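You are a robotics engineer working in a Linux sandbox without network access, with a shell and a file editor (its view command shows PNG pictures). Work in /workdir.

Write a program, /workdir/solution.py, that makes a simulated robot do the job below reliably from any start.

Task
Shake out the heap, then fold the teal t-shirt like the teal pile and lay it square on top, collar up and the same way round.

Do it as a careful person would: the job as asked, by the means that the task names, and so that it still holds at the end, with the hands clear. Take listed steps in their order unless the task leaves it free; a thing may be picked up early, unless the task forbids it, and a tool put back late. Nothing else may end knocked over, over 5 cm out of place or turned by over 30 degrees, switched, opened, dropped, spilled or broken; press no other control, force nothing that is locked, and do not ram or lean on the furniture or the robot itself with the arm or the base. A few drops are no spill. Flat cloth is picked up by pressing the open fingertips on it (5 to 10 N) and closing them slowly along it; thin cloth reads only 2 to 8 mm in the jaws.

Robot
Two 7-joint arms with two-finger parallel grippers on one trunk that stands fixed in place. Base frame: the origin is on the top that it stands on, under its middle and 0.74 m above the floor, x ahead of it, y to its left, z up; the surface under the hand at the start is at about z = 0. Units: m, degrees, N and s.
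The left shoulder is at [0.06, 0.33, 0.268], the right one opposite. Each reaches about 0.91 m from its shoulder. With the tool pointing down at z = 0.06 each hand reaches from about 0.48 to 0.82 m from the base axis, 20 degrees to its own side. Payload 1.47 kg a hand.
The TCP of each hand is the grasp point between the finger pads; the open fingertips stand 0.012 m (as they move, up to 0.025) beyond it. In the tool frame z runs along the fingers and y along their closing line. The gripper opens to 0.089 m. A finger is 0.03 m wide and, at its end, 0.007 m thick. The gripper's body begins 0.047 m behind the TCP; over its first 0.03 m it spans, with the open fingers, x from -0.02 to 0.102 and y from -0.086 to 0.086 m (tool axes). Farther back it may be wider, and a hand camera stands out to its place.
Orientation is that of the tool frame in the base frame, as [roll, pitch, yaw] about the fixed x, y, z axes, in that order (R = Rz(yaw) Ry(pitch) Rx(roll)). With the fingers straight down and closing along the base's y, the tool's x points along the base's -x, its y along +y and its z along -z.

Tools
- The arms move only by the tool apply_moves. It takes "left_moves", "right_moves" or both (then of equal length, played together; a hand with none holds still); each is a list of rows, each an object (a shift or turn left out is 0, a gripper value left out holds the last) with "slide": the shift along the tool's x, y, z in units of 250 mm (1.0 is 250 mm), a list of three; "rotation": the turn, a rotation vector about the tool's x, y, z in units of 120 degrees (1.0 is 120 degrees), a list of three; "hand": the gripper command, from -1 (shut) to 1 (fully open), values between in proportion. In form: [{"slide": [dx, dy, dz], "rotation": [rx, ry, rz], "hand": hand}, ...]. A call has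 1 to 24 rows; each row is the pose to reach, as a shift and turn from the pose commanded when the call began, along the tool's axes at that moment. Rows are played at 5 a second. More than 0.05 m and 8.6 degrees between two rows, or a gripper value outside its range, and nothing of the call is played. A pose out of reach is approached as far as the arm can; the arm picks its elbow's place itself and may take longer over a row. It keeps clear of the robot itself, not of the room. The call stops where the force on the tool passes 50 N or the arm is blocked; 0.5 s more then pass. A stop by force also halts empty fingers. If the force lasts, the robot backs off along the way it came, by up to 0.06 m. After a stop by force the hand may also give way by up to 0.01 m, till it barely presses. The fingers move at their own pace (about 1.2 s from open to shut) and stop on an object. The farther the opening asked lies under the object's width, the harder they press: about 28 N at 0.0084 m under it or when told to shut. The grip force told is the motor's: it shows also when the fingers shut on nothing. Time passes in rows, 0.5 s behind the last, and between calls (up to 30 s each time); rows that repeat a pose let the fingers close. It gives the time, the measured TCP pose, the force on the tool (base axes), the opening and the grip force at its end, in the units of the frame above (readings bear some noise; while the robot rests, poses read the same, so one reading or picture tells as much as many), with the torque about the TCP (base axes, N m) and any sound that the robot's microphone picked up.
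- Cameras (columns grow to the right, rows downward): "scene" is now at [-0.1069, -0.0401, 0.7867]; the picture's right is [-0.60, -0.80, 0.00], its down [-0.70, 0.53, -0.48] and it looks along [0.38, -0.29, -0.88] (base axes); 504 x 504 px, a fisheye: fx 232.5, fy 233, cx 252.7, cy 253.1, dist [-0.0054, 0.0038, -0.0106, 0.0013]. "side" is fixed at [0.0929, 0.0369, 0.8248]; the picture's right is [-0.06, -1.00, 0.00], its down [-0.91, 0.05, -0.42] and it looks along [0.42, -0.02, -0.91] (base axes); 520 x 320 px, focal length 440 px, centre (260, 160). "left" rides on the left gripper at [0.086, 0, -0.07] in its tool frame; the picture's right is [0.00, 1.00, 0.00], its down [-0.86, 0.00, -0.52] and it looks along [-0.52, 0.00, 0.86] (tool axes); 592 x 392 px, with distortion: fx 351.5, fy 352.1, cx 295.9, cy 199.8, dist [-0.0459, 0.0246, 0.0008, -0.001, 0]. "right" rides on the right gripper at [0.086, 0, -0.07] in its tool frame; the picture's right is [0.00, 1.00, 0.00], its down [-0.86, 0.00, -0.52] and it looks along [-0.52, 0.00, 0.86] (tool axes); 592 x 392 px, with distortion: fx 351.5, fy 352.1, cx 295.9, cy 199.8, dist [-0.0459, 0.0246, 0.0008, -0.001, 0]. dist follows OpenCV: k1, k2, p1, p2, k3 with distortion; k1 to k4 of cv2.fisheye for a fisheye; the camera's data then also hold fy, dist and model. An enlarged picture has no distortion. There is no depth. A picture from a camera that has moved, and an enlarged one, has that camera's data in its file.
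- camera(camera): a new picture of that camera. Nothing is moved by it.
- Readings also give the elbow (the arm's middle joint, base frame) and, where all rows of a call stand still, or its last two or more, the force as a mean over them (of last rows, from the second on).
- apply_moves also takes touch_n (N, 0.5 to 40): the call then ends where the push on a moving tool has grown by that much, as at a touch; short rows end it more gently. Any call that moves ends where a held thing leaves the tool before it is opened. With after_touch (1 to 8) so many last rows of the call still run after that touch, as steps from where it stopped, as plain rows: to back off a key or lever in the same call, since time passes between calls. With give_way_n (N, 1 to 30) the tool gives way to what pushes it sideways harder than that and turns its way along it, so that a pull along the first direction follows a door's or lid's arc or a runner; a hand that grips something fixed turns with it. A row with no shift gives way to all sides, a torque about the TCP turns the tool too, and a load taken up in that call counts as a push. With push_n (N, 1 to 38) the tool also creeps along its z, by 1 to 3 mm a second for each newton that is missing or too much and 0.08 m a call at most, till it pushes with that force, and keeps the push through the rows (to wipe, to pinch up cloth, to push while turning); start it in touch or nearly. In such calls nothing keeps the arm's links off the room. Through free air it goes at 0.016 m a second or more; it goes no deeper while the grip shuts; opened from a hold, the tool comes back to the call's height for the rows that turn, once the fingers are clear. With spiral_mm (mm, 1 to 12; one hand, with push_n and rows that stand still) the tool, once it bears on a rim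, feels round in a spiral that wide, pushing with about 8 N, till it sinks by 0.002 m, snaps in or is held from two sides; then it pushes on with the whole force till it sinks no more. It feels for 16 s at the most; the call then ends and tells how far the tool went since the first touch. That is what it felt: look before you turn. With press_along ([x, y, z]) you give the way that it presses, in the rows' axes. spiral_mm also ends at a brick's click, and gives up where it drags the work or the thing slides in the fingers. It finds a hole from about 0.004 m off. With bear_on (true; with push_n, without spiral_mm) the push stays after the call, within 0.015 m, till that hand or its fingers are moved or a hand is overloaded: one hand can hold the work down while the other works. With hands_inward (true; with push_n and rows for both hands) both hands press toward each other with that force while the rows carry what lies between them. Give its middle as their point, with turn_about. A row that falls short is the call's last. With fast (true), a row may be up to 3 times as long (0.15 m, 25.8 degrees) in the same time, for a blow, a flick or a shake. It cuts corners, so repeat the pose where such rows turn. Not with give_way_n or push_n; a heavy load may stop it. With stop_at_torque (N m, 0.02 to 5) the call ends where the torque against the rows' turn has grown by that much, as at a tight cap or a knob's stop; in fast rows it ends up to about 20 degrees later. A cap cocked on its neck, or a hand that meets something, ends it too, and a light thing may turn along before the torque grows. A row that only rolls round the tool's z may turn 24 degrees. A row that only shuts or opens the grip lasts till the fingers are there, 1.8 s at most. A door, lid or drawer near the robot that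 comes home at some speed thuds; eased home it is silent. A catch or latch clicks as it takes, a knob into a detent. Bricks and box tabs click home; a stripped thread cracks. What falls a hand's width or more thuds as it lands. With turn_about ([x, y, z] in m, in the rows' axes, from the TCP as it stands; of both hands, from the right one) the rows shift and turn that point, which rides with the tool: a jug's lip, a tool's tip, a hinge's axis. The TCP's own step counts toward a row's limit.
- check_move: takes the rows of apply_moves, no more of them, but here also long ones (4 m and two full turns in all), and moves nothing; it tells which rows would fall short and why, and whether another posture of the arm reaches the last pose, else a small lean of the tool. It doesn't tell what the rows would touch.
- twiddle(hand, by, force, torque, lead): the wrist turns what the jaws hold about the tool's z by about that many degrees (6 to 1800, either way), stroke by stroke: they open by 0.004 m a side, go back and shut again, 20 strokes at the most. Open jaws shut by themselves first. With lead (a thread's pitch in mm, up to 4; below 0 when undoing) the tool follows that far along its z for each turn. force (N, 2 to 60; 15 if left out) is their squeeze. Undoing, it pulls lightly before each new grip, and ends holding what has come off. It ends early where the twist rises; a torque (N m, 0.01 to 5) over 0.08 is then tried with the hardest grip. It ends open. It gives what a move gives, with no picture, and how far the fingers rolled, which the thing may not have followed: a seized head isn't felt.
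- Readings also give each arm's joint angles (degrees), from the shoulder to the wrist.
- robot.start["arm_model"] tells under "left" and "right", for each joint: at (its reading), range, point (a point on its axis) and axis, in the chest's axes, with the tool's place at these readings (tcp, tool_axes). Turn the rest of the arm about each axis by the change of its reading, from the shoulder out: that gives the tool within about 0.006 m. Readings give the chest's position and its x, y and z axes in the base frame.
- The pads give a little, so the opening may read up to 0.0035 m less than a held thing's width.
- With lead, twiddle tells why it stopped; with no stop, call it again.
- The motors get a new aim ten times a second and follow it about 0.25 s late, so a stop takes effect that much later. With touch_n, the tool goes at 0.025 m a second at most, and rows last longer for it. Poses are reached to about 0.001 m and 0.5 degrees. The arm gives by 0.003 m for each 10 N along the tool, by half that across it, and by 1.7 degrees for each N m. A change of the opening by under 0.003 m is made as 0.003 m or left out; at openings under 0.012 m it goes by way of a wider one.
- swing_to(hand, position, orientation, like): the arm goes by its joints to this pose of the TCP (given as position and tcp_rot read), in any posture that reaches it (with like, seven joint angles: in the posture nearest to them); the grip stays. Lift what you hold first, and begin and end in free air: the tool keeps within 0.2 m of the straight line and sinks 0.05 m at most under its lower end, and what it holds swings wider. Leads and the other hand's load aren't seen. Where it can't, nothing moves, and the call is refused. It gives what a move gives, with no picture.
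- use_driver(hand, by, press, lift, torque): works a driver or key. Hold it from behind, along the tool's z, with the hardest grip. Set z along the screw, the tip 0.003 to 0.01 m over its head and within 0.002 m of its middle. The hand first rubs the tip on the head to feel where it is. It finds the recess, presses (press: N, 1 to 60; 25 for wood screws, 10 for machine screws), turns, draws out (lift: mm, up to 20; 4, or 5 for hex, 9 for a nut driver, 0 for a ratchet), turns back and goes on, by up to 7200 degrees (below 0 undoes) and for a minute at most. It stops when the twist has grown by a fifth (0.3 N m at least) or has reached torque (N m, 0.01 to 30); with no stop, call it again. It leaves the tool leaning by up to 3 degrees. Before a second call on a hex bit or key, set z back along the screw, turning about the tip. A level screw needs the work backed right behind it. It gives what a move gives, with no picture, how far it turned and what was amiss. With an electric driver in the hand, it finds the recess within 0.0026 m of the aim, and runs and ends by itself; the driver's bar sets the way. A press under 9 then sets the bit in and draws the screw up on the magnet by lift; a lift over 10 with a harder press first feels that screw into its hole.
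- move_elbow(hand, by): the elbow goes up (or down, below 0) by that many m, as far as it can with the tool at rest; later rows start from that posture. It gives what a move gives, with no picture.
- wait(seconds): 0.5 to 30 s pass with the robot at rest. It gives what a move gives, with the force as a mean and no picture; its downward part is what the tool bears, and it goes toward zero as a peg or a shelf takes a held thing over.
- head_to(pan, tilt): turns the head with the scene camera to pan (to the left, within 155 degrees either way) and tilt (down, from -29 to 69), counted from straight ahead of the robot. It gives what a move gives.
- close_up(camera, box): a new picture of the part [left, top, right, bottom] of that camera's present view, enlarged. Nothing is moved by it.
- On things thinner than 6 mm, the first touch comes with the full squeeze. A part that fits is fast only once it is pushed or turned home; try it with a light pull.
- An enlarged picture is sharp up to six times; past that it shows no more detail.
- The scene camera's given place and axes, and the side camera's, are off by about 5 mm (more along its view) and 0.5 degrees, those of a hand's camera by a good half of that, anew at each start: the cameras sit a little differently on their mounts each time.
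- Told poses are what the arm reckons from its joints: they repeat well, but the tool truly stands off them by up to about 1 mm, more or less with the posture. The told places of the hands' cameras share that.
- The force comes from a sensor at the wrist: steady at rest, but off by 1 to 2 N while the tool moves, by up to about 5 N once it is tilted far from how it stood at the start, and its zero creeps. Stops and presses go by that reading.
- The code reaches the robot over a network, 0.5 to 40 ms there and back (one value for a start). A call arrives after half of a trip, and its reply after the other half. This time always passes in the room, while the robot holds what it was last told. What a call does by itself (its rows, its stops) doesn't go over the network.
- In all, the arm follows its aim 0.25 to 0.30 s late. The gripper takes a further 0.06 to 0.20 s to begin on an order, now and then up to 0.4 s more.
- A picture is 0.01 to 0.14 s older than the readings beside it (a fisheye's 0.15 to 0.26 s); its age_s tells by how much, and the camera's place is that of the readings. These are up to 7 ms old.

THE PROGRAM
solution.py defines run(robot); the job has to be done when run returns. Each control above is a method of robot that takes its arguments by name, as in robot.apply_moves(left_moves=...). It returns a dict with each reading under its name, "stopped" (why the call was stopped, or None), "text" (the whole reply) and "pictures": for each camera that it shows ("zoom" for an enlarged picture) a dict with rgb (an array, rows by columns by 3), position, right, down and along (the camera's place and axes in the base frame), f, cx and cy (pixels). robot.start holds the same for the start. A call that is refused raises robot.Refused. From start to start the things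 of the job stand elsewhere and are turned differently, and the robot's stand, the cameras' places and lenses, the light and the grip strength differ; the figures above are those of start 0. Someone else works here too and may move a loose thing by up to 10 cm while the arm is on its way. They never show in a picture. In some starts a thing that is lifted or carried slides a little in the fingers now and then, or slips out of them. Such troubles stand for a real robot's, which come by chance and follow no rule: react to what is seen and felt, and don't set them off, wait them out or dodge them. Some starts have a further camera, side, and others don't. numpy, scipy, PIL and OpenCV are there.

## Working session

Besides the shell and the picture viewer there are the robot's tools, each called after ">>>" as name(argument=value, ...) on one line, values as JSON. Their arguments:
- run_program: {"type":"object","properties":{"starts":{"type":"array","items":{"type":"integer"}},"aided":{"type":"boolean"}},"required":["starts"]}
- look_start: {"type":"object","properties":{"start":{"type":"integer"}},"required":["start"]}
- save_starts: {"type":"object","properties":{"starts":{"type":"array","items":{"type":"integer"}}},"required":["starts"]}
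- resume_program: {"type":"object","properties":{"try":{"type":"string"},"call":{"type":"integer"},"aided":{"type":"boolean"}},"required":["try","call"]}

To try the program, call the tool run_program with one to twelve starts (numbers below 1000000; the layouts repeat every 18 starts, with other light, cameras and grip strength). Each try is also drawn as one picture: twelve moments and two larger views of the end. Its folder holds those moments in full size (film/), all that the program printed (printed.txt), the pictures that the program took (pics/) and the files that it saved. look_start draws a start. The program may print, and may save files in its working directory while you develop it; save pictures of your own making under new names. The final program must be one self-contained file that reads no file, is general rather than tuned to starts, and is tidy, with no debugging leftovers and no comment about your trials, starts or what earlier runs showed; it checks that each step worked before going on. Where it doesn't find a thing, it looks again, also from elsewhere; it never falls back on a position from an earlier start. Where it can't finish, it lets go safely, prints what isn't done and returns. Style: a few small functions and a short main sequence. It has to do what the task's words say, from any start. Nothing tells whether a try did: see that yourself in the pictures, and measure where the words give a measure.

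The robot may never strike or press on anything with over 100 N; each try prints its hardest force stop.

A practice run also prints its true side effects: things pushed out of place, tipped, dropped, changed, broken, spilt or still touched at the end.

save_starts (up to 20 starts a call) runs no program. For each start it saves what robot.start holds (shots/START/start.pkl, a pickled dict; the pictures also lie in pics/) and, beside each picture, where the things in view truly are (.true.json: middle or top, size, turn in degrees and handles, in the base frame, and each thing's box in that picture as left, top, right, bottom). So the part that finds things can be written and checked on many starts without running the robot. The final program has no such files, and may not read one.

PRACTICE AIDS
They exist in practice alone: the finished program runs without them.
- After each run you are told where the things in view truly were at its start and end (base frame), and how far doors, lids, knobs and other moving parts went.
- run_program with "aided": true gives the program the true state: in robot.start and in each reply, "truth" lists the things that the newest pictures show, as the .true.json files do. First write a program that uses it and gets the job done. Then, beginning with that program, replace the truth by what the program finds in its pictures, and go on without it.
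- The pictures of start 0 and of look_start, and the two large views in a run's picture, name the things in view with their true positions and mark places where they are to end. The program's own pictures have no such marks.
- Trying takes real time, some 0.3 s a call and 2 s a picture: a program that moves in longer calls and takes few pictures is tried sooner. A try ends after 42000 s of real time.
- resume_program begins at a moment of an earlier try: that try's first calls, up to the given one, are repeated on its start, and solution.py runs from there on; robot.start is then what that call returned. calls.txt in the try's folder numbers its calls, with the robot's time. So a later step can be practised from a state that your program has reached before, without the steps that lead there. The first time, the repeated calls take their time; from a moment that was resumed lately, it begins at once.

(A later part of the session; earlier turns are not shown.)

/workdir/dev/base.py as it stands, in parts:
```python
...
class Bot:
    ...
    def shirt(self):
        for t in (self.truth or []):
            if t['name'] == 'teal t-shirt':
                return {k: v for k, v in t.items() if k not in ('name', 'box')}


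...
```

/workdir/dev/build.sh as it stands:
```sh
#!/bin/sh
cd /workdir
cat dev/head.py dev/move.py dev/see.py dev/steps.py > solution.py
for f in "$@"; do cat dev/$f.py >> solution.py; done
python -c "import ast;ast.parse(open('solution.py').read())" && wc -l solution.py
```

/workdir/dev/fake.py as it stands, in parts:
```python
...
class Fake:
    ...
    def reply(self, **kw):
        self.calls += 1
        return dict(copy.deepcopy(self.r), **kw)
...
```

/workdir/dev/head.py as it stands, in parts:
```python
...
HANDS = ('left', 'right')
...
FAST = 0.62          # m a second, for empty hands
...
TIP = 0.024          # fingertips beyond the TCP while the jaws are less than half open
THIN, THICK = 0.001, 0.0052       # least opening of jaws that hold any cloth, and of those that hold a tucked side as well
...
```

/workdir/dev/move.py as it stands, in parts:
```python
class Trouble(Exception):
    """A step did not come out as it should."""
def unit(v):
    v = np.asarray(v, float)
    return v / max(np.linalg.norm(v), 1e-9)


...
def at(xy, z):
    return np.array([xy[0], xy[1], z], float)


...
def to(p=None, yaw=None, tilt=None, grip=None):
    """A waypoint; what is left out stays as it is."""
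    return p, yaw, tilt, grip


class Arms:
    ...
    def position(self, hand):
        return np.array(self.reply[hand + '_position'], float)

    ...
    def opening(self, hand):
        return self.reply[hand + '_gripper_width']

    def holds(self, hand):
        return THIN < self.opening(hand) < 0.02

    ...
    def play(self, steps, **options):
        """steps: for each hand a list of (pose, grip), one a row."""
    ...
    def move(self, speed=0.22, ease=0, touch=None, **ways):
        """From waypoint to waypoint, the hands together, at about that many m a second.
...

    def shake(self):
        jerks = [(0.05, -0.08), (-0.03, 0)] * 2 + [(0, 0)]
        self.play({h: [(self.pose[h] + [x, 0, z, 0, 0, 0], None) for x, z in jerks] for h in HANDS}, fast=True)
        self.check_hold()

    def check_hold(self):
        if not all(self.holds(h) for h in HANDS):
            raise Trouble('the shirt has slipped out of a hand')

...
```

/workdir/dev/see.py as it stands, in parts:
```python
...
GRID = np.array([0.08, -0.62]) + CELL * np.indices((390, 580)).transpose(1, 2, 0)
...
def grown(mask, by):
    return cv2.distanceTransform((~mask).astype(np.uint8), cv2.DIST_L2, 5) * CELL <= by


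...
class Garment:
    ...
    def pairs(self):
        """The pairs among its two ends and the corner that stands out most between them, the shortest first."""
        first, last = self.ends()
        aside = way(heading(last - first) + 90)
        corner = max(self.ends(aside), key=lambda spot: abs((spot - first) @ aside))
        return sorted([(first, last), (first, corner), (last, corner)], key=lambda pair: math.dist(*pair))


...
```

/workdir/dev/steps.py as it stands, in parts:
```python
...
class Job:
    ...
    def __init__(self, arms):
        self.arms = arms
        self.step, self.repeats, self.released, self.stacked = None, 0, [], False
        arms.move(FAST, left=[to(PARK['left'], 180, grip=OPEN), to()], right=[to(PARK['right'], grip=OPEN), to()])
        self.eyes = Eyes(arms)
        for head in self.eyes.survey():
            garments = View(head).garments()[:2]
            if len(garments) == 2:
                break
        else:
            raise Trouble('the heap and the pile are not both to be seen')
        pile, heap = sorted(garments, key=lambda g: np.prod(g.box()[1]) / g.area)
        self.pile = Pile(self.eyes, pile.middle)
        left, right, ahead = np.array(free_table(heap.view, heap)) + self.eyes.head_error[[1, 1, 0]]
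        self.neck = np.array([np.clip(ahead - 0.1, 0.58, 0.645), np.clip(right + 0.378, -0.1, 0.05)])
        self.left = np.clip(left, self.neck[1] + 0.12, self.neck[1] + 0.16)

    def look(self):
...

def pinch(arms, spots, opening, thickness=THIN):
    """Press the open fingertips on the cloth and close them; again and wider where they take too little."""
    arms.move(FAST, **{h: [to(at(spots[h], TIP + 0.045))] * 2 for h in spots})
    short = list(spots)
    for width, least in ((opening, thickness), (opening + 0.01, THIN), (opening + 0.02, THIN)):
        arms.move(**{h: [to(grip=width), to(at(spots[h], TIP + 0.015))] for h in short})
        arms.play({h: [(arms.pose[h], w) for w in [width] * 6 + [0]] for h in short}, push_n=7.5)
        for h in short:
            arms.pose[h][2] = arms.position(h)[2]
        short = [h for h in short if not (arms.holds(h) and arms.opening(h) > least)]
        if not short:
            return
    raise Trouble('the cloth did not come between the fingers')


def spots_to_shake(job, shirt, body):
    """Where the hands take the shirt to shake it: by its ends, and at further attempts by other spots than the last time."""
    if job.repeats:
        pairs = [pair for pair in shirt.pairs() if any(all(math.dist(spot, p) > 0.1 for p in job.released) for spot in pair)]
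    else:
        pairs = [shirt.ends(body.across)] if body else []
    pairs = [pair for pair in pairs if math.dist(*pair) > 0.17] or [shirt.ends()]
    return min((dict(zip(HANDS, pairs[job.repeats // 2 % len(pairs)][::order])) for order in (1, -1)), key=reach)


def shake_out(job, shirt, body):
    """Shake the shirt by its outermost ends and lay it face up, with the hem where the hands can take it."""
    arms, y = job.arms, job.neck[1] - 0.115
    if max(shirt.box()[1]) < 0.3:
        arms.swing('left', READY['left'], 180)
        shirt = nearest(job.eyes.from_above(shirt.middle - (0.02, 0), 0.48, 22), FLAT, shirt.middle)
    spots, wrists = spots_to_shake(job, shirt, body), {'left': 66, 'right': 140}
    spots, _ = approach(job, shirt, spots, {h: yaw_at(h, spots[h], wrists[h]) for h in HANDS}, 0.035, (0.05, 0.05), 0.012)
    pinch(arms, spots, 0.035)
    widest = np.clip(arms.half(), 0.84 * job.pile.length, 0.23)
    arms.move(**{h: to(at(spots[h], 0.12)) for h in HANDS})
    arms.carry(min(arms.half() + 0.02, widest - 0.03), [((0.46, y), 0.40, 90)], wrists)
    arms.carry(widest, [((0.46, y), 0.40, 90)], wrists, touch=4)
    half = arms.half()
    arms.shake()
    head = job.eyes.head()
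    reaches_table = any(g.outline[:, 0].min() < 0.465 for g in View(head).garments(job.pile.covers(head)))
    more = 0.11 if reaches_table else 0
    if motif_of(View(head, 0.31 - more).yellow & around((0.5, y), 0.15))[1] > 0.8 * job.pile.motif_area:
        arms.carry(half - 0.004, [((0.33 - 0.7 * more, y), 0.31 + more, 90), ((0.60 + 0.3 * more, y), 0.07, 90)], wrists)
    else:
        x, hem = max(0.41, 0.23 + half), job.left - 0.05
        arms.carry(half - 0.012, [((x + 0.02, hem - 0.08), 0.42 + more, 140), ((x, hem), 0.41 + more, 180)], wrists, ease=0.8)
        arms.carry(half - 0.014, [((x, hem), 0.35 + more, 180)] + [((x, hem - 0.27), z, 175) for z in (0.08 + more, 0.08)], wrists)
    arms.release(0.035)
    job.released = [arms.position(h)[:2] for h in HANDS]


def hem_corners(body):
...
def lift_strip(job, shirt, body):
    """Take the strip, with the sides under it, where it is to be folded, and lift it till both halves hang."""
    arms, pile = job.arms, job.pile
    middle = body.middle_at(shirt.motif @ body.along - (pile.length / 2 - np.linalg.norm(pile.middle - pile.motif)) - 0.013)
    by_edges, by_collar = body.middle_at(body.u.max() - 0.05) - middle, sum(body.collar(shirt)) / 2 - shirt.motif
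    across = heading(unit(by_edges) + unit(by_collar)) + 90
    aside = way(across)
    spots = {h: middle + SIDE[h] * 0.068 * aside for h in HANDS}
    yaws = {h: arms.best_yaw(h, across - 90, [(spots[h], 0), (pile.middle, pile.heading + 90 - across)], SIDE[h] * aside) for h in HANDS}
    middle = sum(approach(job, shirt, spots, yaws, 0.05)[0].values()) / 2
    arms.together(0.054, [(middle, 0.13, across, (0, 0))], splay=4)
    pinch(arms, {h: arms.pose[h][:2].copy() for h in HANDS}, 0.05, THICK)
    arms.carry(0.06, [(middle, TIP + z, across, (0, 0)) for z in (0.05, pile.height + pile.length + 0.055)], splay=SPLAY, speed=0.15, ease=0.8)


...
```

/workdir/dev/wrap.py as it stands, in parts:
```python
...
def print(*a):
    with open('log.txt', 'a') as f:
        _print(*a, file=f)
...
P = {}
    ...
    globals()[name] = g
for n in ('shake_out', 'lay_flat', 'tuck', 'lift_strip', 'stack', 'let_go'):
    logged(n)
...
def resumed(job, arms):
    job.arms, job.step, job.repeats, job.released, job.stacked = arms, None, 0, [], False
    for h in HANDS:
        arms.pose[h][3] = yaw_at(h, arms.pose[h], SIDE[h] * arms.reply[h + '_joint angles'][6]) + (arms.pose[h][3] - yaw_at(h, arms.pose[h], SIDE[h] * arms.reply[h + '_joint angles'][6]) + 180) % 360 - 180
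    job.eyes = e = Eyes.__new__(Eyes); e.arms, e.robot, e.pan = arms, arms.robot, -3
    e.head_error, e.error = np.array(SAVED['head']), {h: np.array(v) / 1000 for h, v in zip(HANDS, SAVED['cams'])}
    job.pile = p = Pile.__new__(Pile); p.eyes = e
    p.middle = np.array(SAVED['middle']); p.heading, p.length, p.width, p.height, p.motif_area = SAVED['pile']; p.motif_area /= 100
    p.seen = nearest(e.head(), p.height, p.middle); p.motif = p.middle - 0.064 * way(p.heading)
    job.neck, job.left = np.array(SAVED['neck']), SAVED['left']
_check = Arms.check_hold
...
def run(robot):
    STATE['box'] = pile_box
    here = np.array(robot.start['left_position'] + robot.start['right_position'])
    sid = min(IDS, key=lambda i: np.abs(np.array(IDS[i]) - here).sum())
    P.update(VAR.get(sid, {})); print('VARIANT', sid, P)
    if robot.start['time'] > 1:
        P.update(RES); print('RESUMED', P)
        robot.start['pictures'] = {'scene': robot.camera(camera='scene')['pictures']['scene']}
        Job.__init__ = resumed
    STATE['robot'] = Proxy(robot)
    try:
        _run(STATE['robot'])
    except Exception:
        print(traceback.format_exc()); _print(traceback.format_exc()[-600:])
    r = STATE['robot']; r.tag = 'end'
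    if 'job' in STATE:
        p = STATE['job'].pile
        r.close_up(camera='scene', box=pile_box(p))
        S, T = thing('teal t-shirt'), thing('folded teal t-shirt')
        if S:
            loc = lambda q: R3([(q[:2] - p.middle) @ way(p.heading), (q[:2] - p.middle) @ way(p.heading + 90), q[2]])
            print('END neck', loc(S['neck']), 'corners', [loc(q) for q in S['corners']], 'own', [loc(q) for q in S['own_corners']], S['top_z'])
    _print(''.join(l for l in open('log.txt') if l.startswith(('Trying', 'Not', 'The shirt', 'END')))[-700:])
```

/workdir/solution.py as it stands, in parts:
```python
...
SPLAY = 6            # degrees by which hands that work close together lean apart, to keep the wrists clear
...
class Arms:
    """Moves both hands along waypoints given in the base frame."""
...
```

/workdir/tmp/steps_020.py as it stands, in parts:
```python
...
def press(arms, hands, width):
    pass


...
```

```bash
cd /workdir; cp dev/steps.py tmp/steps_033.py; cp dev/move.py tmp/move_033.py; python - <<'EOF'
import re
m=open('dev/move.py').read()
old=m[m.index("    def shake(self):"):m.index("    def check_hold(self):")]
new='''    def jerk(self, shifts):
        """Quick moves of both hands, ahead and up from where they are."""
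        self.play({h: [(self.pose[h] + [x, 0, z, 0, 0, 0], None) for x, z in shifts] for h in HANDS}, fast=True)

    def shake(self):
        self.jerk([(0.05, -0.08), (-0.03, 0)] * 2 + [(0, 0)])
        self.check_hold()

'''
open('dev/move.py','w').write(m.replace(old,new))
s=open('dev/steps.py').read()
def rep(a,b):
    global s
    assert s.count(a)==1,a
    s=s.replace(a,b)
old=s[s.index("def pinch(arms"):s.index("def spots_to_shake(")]
rep(old,'''def pinch(arms, spots, opening, thickness=THIN):
    """Press the open fingertips on the cloth and close them; where they take too little, smooth it out and try wider."""
    for width, least in ((opening, thickness), (opening + 0.006, THIN), (opening + 0.02, THIN)):
        arms.move(FAST, **{h: [to(at(spots[h], TIP + 0.07), grip=width)] * 2 for h in HANDS})
        arms.move(touch=12, **{h: to(at(spots[h], TIP + 0.015)) for h in HANDS})
        if arms.reply['stopped']:
            raise Trouble('something stands under the fingers')
        arms.press([width] * 6 + [0], 7.5)
        if all(arms.holds(h) and arms.opening(h) > least for h in HANDS):
            return
        arms.press([0.3 * width, 0.6 * width, 0.8 * width, width, width], 6)
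    raise Trouble('the cloth did not come between the fingers')


def clear_spot(job, shirt, spot):
    """That spot, or else the nearest one of the shirt at which the fingers keep clear of the things beside the bare table."""
    right, left = job.room
    inner = GRID[~grown(~shirt.mask, 0.012) & (GRID[..., 1] > right) & (GRID[..., 1] < left)]
    return spot if right < spot[1] < left or not len(inner) else inner[np.linalg.norm(inner - spot, axis=1).argmin()]


''')
rep('''    return min((dict(zip(HANDS, pairs[job.repeats // 2 % len(pairs)][::order])) for order in (1, -1)), key=reach)
''','''    pair = [clear_spot(job, shirt, spot) for spot in pairs[job.repeats // 2 % len(pairs)]]
    return min((dict(zip(HANDS, pair[::order])) for order in (1, -1)), key=reach)
''')
rep('''        self.left = np.clip(left, self.neck[1] + 0.12, self.neck[1] + 0.16)
''','''        self.left, self.room = np.clip(left, self.neck[1] + 0.12, self.neck[1] + 0.16), (right + 0.06, left - 0.045)
''')
rep('''    job.released = [arms.position(h)[:2] for h in HANDS]
''','''    job.released = [arms.position(h)[:2] for h in HANDS]
    arms.jerk([(0, z) for z in (0.06, 0.06, -0.02, -0.02) * 2 + (0.04,)])      # a sleeve may still hang on a finger
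''')
rep("(pile.length / 2 - np.linalg.norm(pile.middle - pile.motif)) - 0.013)","(pile.length / 2 - np.linalg.norm(pile.middle - pile.motif)) - 0.011)")
rep("unit(by_collar)) + 90\n","unit(by_collar)) + 90.5\n")
open('dev/steps.py','w').write(s)
m=open('dev/move.py').read()
m=m.replace('''    def jerk(self, shifts):''','''    def press(self, openings, force):
        """Bear down with both hands while their fingers go through these openings."""
        self.play({h: [(self.pose[h], w) for w in openings] for h in HANDS}, push_n=force)
        for h in HANDS:
            self.pose[h][2] = self.position(h)[2]

    def jerk(self, shifts):''')
open('dev/move.py','w').write(m)
EOF
diff tmp/steps_033.py dev/steps.py; diff tmp/steps_032.py tmp/steps_033.py; cat dev/var.py; grep -n "#2[0-9] \|#3[0-9] \|==" runs/031_start0/log.txt | cut -c1-200 | head -30
```

```text
122c122
<         self.left = np.clip(left, self.neck[1] + 0.12, self.neck[1] + 0.16)
---
>         self.left, self.room = np.clip(left, self.neck[1] + 0.12, self.neck[1] + 0.16), (right + 0.06, left - 0.045)
156,165c156,163
<     """Press the open fingertips on the cloth and close them; again and wider where they take too little."""
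<     arms.move(FAST, **{h: [to(at(spots[h], TIP + 0.045))] * 2 for h in spots})
<     short = list(spots)
<     for width, least in ((opening, thickness), (opening + 0.01, THIN), (opening + 0.02, THIN)):
<         arms.move(**{h: [to(grip=width), to(at(spots[h], TIP + 0.015))] for h in short})
<         arms.play({h: [(arms.pose[h], w) for w in [width] * 6 + [0]] for h in short}, push_n=7.5)
<         for h in short:
<             arms.pose[h][2] = arms.position(h)[2]
<         short = [h for h in short if not (arms.holds(h) and arms.opening(h) > least)]
<         if not short:
---
>     """Press the open fingertips on the cloth and close them; where they take too little, smooth it out and try wider."""
>     for width, least in ((opening, thickness), (opening + 0.006, THIN), (opening + 0.02, THIN)):
>         arms.move(FAST, **{h: [to(at(spots[h], TIP + 0.07), grip=width)] * 2 for h in HANDS})
>         arms.move(touch=12, **{h: to(at(spots[h], TIP + 0.015)) for h in HANDS})
>         if arms.reply['stopped']:
>             raise Trouble('something stands under the fingers')
>         arms.press([width] * 6 + [0], 7.5)
>         if all(arms.holds(h) and arms.opening(h) > least for h in HANDS):
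166a165
>         arms.press([0.3 * width, 0.6 * width, 0.8 * width, width, width], 6)
169a169,175
> def clear_spot(job, shirt, spot):
>     """That spot, or else the nearest one of the shirt at which the fingers keep clear of the things beside the bare table."""
>     right, left = job.room
>     inner = GRID[~grown(~shirt.mask, 0.012) & (GRID[..., 1] > right) & (GRID[..., 1] < left)]
>     return spot if right < spot[1] < left or not len(inner) else inner[np.linalg.norm(inner - spot, axis=1).argmin()]
> 
> 
177c183,184
<     return min((dict(zip(HANDS, pairs[job.repeats // 2 % len(pairs)][::order])) for order in (1, -1)), key=reach)
---
>     pair = [clear_spot(job, shirt, spot) for spot in pairs[job.repeats // 2 % len(pairs)]]
>     return min((dict(zip(HANDS, pair[::order])) for order in (1, -1)), key=reach)
205a213
>     arms.jerk([(0, z) for z in (0.06, 0.06, -0.02, -0.02) * 2 + (0.04,)])      # a sleeve may still hang on a finger
270c278
<     middle = body.middle_at(shirt.motif @ body.along - (pile.length / 2 - np.linalg.norm(pile.middle - pile.motif)) - 0.013)
---
>     middle = body.middle_at(shirt.motif @ body.along - (pile.length / 2 - np.linalg.norm(pile.middle - pile.motif)) - 0.011)
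272c280
<     across = heading(unit(by_edges) + unit(by_collar)) + 90
---
>     across = heading(unit(by_edges) + unit(by_collar)) + 90.5
252c252
<     shoulder = (near + far) / 2 - 0.039 * body.along + (width / 2 - 0.003) * out
---
>     shoulder = (near + far) / 2 - 0.039 * body.along + (width / 2 - 0.004) * out
270,271c270,272
<     middle = body.middle_at(shirt.motif @ body.along - (pile.length / 2 - np.linalg.norm(pile.middle - pile.motif)) - 0.009)
<     across = heading(body.middle_at(body.u.max() - 0.05) - middle) + 90.5
---
>     middle = body.middle_at(shirt.motif @ body.along - (pile.length / 2 - np.linalg.norm(pile.middle - pile.motif)) - 0.013)
>     by_edges, by_collar = body.middle_at(body.u.max() - 0.05) - middle, sum(body.collar(shirt)) / 2 - shirt.motif
>     across = heading(unit(by_edges) + unit(by_collar)) + 90
VAR = {}
14:== shake_out
22: #22 apply fast t=21.1 real=66 | [0.535, -0.015, 0.069] w=0.0352 F=[0, 0, 0] [31, 33, 6, 98, -5, 49, 69] | [0.366, -0.123, 0.069] w=0.0348 F=[0, 0, 0] [14, -2, 20, 149, 0, 33, -140] 
23: #23 apply t=22.2 real=87 | [0.535, -0.015, 0.039] w=0.0352 F=[0, 0, 0] [31, 36, 6, 99, -5, 45, 69] | [0.366, -0.123, 0.039] w=0.0348 F=[0, 0, 0] [14, 4, 19, 150, -2, 27, -138] 
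24: #24 apply push_n t=26.0 real=311 | [0.537, -0.016, 0.028] w=0.0044 F=[-1, 1, 7] [31, 37, 6, 100, -5, 43, 69] | [0.367, -0.121, 0.03] w=0.0048 F=[1, 1, 8] [14, 6, 19, 150, -5, 24, -137] 
25: #25 apply t=27.2 real=387 | [0.533, -0.014, 0.115] w=0.0044 F=[0, 0, 0] [31, 29, 6, 96, -4, 55, 68] | [0.365, -0.124, 0.116] w=0.0048 F=[0, 0, 0] [15, -9, 20, 147, 4, 43, -143] 
26: #26 apply t=29.4 real=512 | [0.459, -0.069, 0.4] w=0.0044 F=[0, 0, -1] [38, 23, 11, 59, -4, 98, 69] | [0.46, -0.309, 0.4] w=0.0044 F=[0, 0, 0] [1, -13, 2, 103, 0, 91, -140] 
27: #27 apply t=32.3 real=679 | [0.461, -0.009, 0.4] w=0.0044 F=[0, -2, 0] [33, 12, 9, 73, -2, 94, 67] | [0.46, -0.367, 0.399] w=0.0044 F=[0, 2, 0] [-2, -13, -3, 102, -1, 91, -140] 
28: #28 apply fast t=33.9 real=766 | [0.459, -0.01, 0.406] w=0.0044 F=[0, -2, 0] [33, 12, 9, 73, -2, 95, 67] | [0.46, -0.368, 0.401] w=0.0044 F=[0, 2, 0] [-1, -13, -4, 102, -1, 91, -139] 
29: #30 apply t=37.2 real=931 | [0.246, 0.019, 0.407] w=0.0044 F=[5, 1, 0] [38, -21, 16, 107, 6, 94, 60] | [0.575, 0.02, 0.41] w=0.0044 F=[-5, 0, 0] [26, 31, 16, 47, -9, 95, -136] 
30: #31 apply t=40.2 real=1084 | [0.244, -0.239, 0.082] w=0.0044 F=[5, 0, 0] [54, 36, 22, 95, -16, 52, 76] | [0.575, -0.265, 0.077] w=0.0044 F=[-5, 0, 0] [2, 21, 6, 116, -3, 43, -138] 
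31: #32 apply t=41.3 real=1134 | [0.242, -0.237, 0.119] w=0.0352 F=[0, 0, 0] [53, 32, 23, 94, -14, 57, 74] | [0.577, -0.268, 0.122] w=0.0352 F=[1, 0, 0] [1, 17, 6, 114, -2, 49, -138] 
32: #33 apply fast t=44.1 real=1155 | [0.328, 0.421, 0.299] w=0.0352 F=[0, 0, 0] [18, -44, -25, 138, -18, 84, -5] | [0.33, -0.539, 0.299] w=0.0352 F=[0, 0, 0] [-13, -29, -20, 130, -10, 77, -175] 
35:== lay_flat
36: #35 swing t=47.8 real=1169 | [0.361, 0.17, 0.27] w=0.0352 F=[0, 0, 0] [29, -27, -1, 136, -1, 71, -152] | [0.329, -0.539, 0.299] w=0.0352 F=[0, 0, 0] [-13, -29, -20, 131, -10, 77, -175] 
37: #36 swing t=52.6 real=1184 | [0.361, 0.17, 0.27] w=0.0352 F=[0, 0, 0] [29, -27, -1, 136, -1, 71, -151] | [0.4, -0.4, 0.269] w=0.0352 F=[0, 0, 0] [-12, -25, 1, 134, 0, 71, -12] 
38: #37 apply fast t=54.2 real=1189 | [0.587, -0.053, 0.168] w=0.0304 F=[0, 0, 0] [34, 40, 3, 70, -2, 70, -143] | [0.305, -0.051, 0.17] w=0.0304 F=[0, 0, 0] [6, -20, 41, 142, 15, 54, 37] 
53:== tuck
68:== tuck
83:== lift_strip
94:== stack
104:== stack_faults
```

```bash
cd /workdir; python - <<'EOF'
w=open('dev/wrap.py').read()
w=w.replace("for n in ('shake_out', 'lay_flat'","""_tuck = tuck
def tuck(job, shirt, body):
    job.pile.width += P.get('wider', 0)
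    try:
        _tuck(job, shirt, body)
    finally:
        job.pile.width -= P.get('wider', 0)
for n in ('shake_out', 'lay_flat'""")
w=w.replace("print('VARIANT', sid, P)\n","print('VARIANT', sid, P)\n    globals().update(P.get('globals', {}))\n")
w=w.replace("job.neck, job.left = np.array(SAVED['neck']), SAVED['left']","job.neck, job.left, job.room = np.array(SAVED['neck']), SAVED['left'], (-0.4, 0.05)")
open('dev/wrap.py','w').write(w)
open('dev/var.py','w').write("VAR = {k: {'globals': {'SPLAY': 13}, 'wider': 0.008} if k % 2 else {'globals': {'SPLAY': 10}, 'wider': 0.005} for k in range(18)}\n")
EOF
sed -n 1,45p dev/t28.py; dev/build.sh var wrap; python dev/smoke.py; cat tmp/smoke/log.txt | grep -v "^ #" | head -40
```

```text
"""t28.py RUN...: flat / one side / strip / final, aligned on collar and print, with edge distances"""
import sys,glob,json,pickle,cv2,numpy as np; sys.path.insert(0,'/workdir/dev'); import vis
exec(''.join(open('/workdir/dev/%s.py'%n).read() for n in ('head','move','see','steps')))
def load(f):
    if f.endswith('pkl'): return pickle.load(open(f,'rb'))[0]
    p=json.load(open(f[:-3]+'json')); p['rgb']=cv2.imread(f)[:,:,::-1].copy(); p['position']=np.array(p['position']); return p
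def pics(d):
    if glob.glob(d+'*.pkl'):
        heads=[load(f) for f in sorted(glob.glob(d+'*look_scene.pkl'))][2:5]; lefts=[load(f) for f in sorted(glob.glob(d+'*_left.pkl'))]
    else:
        heads=[load(f) for f in sorted(glob.glob(d+'pics/*zoom.png'))][-4:-1]; lefts=[load(f) for f in sorted(glob.glob(d+'pics/*_left.png'))]
    return heads,[p for p in lefts if abs(p['position'][2]-0.44)<0.006],[p for p in lefts if abs(p['position'][2]-0.46)<0.008]
def frame(g,ang):
    al,ac=way(ang),way(ang+90); pk=[]
    for s in (1,-1):
        q=g.outline[abs((g.outline-g.motif)@ac-s*0.05)<0.022]; pk.append(q[q@al>(q@al).max()-0.004].mean(0))
    c=(pk[0]+pk[1])/2
    return c,heading(c-g.motif),np.linalg.norm(pk[0]-pk[1])
def rect(p,c,ang,z,res=0.00125):
    U,V=np.meshgrid(np.arange(0.02,-0.25,-res),np.arange(0.13,-0.13,-res),indexing='ij')
    P=c+U[...,None]*way(ang)+V[...,None]*way(ang+90)
    im=cv2.remap(p['rgb'][:,:,::-1].copy(),project(p,np.dstack([P,np.full(U.shape,z)])).astype(np.float32),None,cv2.INTER_CUBIC)
    im=np.clip(im*min(2.5,200/np.percentile(im,90)),0,255).astype(np.uint8)
    for v in (0.09,-0.09): cv2.line(im,(int((0.13-v)/res),0),(int((0.13-v)/res),300),(255,255,0))
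    return im
cols=[];T=[]
for d in sum([sorted(glob.glob('/workdir/runs/%s*/'%r)) for r in sys.argv[1:]],[]):
    heads,tops,ends=pics(d)
    if not ends or len(heads)<3: continue
    xy=tops[1]['position'][:2]-(0.11,0); top=nearest(tops[1],0.038,xy); m,sides,pa=top.box(); m=np.array(m); pa+=90*max(range(4),key=lambda k:way(pa+90*k)@(m-top.motif))
    col=[];text='%-17s'%d[14:-1];row=[]
    for k,(p,z,ang) in enumerate([(h,0.008,30) for h in heads]+[(ends[0],0.06,pa)]):
        g=nearest(p,z,xy) if k==3 else [g for g in View(p,z).garments() if g.area>0.055][0]
        c,a,gap=frame(g,ang); u,v=(g.outline-c)@way(a),(g.outline-c)@way(a+90)
        e=lambda lo,hi:(1000*v[(u>lo)&(u<hi)].max(),1000*v[(u>lo)&(u<hi)].min())
        if k==1: text+=' one %+.0f %+.0f'%(e(-0.06,0)[0],e(-0.23,-0.2)[0]); row+=[e(-0.06,0)[0],e(-0.23,-0.2)[0]]
        if k>=2: text+=' | %s sh %+.0f/%+.0f mid %+.0f/%+.0f fold %+.0f/%+.0f gap %.0f'%(('strip','final')[k-2],*e(-0.06,0),*e(-0.12,-0.08),*e(-0.22,-0.19),1000*gap); row+=[*e(-0.06,0),*e(-0.12,-0.08),*e(-0.22,-0.19),1000*gap]
        if k==2: text+=' hem %+.0f/%+.0f'%e(-0.42,-0.38); row+=e(-0.42,-0.38)
        if k==3: text+=' off %+.0f %+.0f turn %+.1f'%(1000*(c-m)@way(pa),1000*(c-m)@way(pa+90),(a-pa+180)%360-180); row+=[1000*(c-m)@way(pa),1000*(c-m)@way(pa+90),(a-pa+180)%360-180]
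        col.append(rect(p,c,a,z))
    print(text); T.append(row); im=np.vstack(col); cv2.putText(im,d[14:-1].replace('_start',' '),(3,12),0,0.45,(0,255,255)); cols.append(im)
print(np.round(np.mean(T,0)).astype(int).tolist()); print(np.round(np.std(T,0)).astype(int).tolist())
c,a,gap=frame(top,pa); u,v=(top.outline-c)@way(a),(top.outline-c)@way(a+90)
print('pile itself sh %+.0f/%+.0f mid %+.0f/%+.0f fold %+.0f/%+.0f gap %.0f off %.0f'%(*e(-0.06,0),*e(-0.12,-0.08),*e(-0.22,-0.19),1000*gap,1000*(c-m)@way(pa)))
cv2.imwrite('/workdir/tmp/v.png',np.hstack(cols[-9:]))
953 solution.py
The shirt lies folded on the pile.
END neck [0.206, -0.3, 0.005] corners [[0.187, -0.319, 0.002], [0.292, -0.123, 0.004], [0.237, -0.104, 0.004], [0.105, -0.285, 0.008]] own [[0.188, -0.137, 0.001], [0.212, -0.205, 0.001], [0.124, -0.283, 0.001], [0.272, -0.143, 0.001]] 0.111

163.35 109
The shirt lies folded on the pile.
END neck [0.206, -0.3, 0.005] corners [[0.187, -0.319, 0.002], [0.292, -0.123, 0.004], [0.237, -0.104, 0.004], [0.105, -0.285, 0.008]] own [[0.188, -0.137, 0.001], [0.212, -0.205, 0.001], [0.124, -0.283, 0.001], [0.272, -0.143, 0.001]] 0.111
The shirt lies folded on the pile.
END neck [0.206, -0.3, 0.005] corners [[0.187, -0.319, 0.002], [0.292, -0.123, 0.004], [0.237, -0.104, 0.004], [0.105, -0.285, 0.008]] own [[0.188, -0.137, 0.001], [0.212, -0.205, 0.001], [0.124, -0.283, 0.001], [0.272, -0.143, 0.001]] 0.111

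166.50000000000014 110
VARIANT 12 {'globals': {'SPLAY': 10}, 'wider': 0.005}
   camera error [0.0, 0.0, 0.0]
   camera error [-0.014, -2.962, 0.784]
   free [0.06, -0.456, 0.76]
PILE [0.3, 0.18] [-12.381, 0.212, 0.174, 0.038, 0.893] head error [-0.005, -0.002, 0.0] neck [0.645, -0.08] left 0.058 {'name': 'folded teal t-shirt', 'centre': [0.306, 0.182, 0.031], 'size': [0.189, 0.229, 0.021], 'yaw': -103.0, 'tilt': 0, 'foot_top_z': [0.021, 0.042]}
LOOK area 0.033 motif False 0.0000
    truth {'own_corners': [[0.455, 0.006, 0.001], [0.464, -0.066, 0.001], [0.361, -0.123, 0.001], [0.536, -0.018, 0.001]], 'neck': [0.437, -0.157, 0.005], 'top_z': 0.111, 'lies_open': 0.2}
== shake_out
LOOK area 0.099 motif [0.612, -0.19] 0.0081 fault 0.0012 w 0.319 head 7.2 len 0.321 corners [[0.331, -0.067], [0.381, -0.382]] hem [0.157, -0.162] most [0.189, -0.24]
    truth {'own_corners': [[0.33, -0.065, 0.002], [0.376, -0.381, 0.009], [0.633, -0.408, 0.011], [0.602, -0.012, 0.014]], 'neck': [0.513, -0.204, 0.002], 'top_z': 0.049, 'lies_open': 0.67}
== lay_flat
LOOK area 0.142 motif [0.478, -0.174] 0.0093 fault 0.0011 w 0.316 head 30.1 len 0.441 corners [[0.178, -0.173], [0.337, -0.446]] hem [0.152, -0.164] most [0.181, -0.207]
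    truth {'own_corners': [[0.179, -0.166, 0.002], [0.34, -0.44, 0.005], [0.613, -0.276, 0.001], [0.492, -0.019, 0.022]], 'neck': [0.63, -0.091, 0.002], 'top_z': 0.024, 'lies_open': 0.94}
== tuck
LOOK area 0.109 motif [0.45, -0.106] 0.0088 fault 0.0010 w 0.236 head 30.1 len 0.437 corners [[0.182, -0.17], [0.299, -0.376]] hem [0.079, -0.157] most [0.089, -0.234]
    truth {'own_corners': [[0.213, -0.221, 0.002], [0.301, -0.37, 0.005], [0.604, -0.265, 0.001], [0.479, -0.06, 0.004]], 'neck': [0.59, -0.021, 0.002], 'top_z': 0.024, 'lies_open': 0.73}
== tuck
LOOK area 0.071 motif [0.463, -0.118] 0.0101 fault 0.0016 w 0.173 head 31.0 len 0.431 corners [[0.183, -0.172], [0.271, -0.322]] hem [0.097, -0.076] most [0.099, -0.08]
    truth {'own_corners': [[0.216, -0.22, 0.002], [0.272, -0.292, 0.002], [0.543, -0.104, 0.001], [0.478, -0.064, 0.007]], 'neck': [0.596, -0.037, 0.002], 'top_z': 0.033, 'lies_open': 0.49}
== lift_strip
== stack
== stack_faults
The shirt lies folded on the pile.
END neck [0.206, -0.3, 0.005] corners [[0.187, -0.319, 0.002], [0.292, -0.123, 0.004], [0.237, -0.104, 0.004], [0.105, -0.285, 0.008]] own [[0.188, -0.137, 0.001], [0.212, -0.205, 0.001], [0.124, -0.283, 0.001], [0.272, -0.143, 0.001]] 0.111
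VARIANT 12 {'globals': {'SPLAY': 10}, 'wider': 0.005}
   camera error [0.0, 0.0, 0.0]
   camera error [-0.014, -2.962, 0.784]
   free [0.06, -0.456, 0.76]
PILE [0.3, 0.18] [-12.381, 0.212, 0.174, 0.038, 0.893] head error [-0.005, -0.002, 0.0] neck [0.645, -0.08] left 0.058 {'name': 'folded teal t-shirt', 'centre': [0.306, 0.182, 0.031], 'size': [0.189, 0.229, 0.021], 'yaw': -103.0, 'tilt': 0, 'foot_top_z': [0.021, 0.042]}
LOOK area 0.033 motif False 0.0000
    truth {'own_corners': [[0.455, 0.006, 0.001], [0.464, -0.066, 0.001], [0.361, -0.123, 0.001], [0.536, -0.018, 0.001]], 'neck': [0.437, -0.157, 0.005], 'top_z': 0.111, 'lies_open': 0.2}
== shake_out
LOOK area 0.099 motif [0.612, -0.19] 0.0081 fault 0.0012 w 0.319 head 7.2 len 0.321 corners [[0.331, -0.067], [0.381, -0.382]] hem [0.157, -0.162] most [0.189, -0.24]
    truth {'own_corners': [[0.33, -0.065, 0.002], [0.376, -0.381, 0.009], [0.633, -0.408, 0.011], [0.602, -0.012, 0.014]], 'neck': [0.513, -0.204, 0.002], 'top_z': 0.049, 'lies_open': 0.67}
== lay_flat
LOOK area 0.142 motif [0.478, -0.174] 0.0093 fault 0.0011 w 0.316 head 30.1 len 0.441 corners [[0.178, -0.173], [0.337, -0.446]] hem [0.152, -0.164] most [0.181, -0.207]
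    truth {'own_corners': [[0.179, -0.166, 0.002], [0.34, -0.44, 0.005], [0.613, -0.276, 0.001], [0.492, -0.019, 0.022]], 'neck': [0.63, -0.091, 0.002], 'top_z': 0.024, 'lies_open': 0.94}
== tuck
LOOK area 0.109 motif [0.45, -0.106] 0.0088 fault 0.0010 w 0.236 head 30.1 len 0.437 corners [[0.182, -0.17], [0.299, -0.376]] hem [0.079, -0.157] most [0.089, -0.234]
    truth {'own_corners': [[0.213, -0.221, 0.002], [0.301, -0.37, 0.005], [0.604, -0.265, 0.001], [0.479, -0.06, 0.004]], 'neck': [0.59, -0.021, 0.002], 'top_z': 0.024, 'lies_open': 0.73}
```

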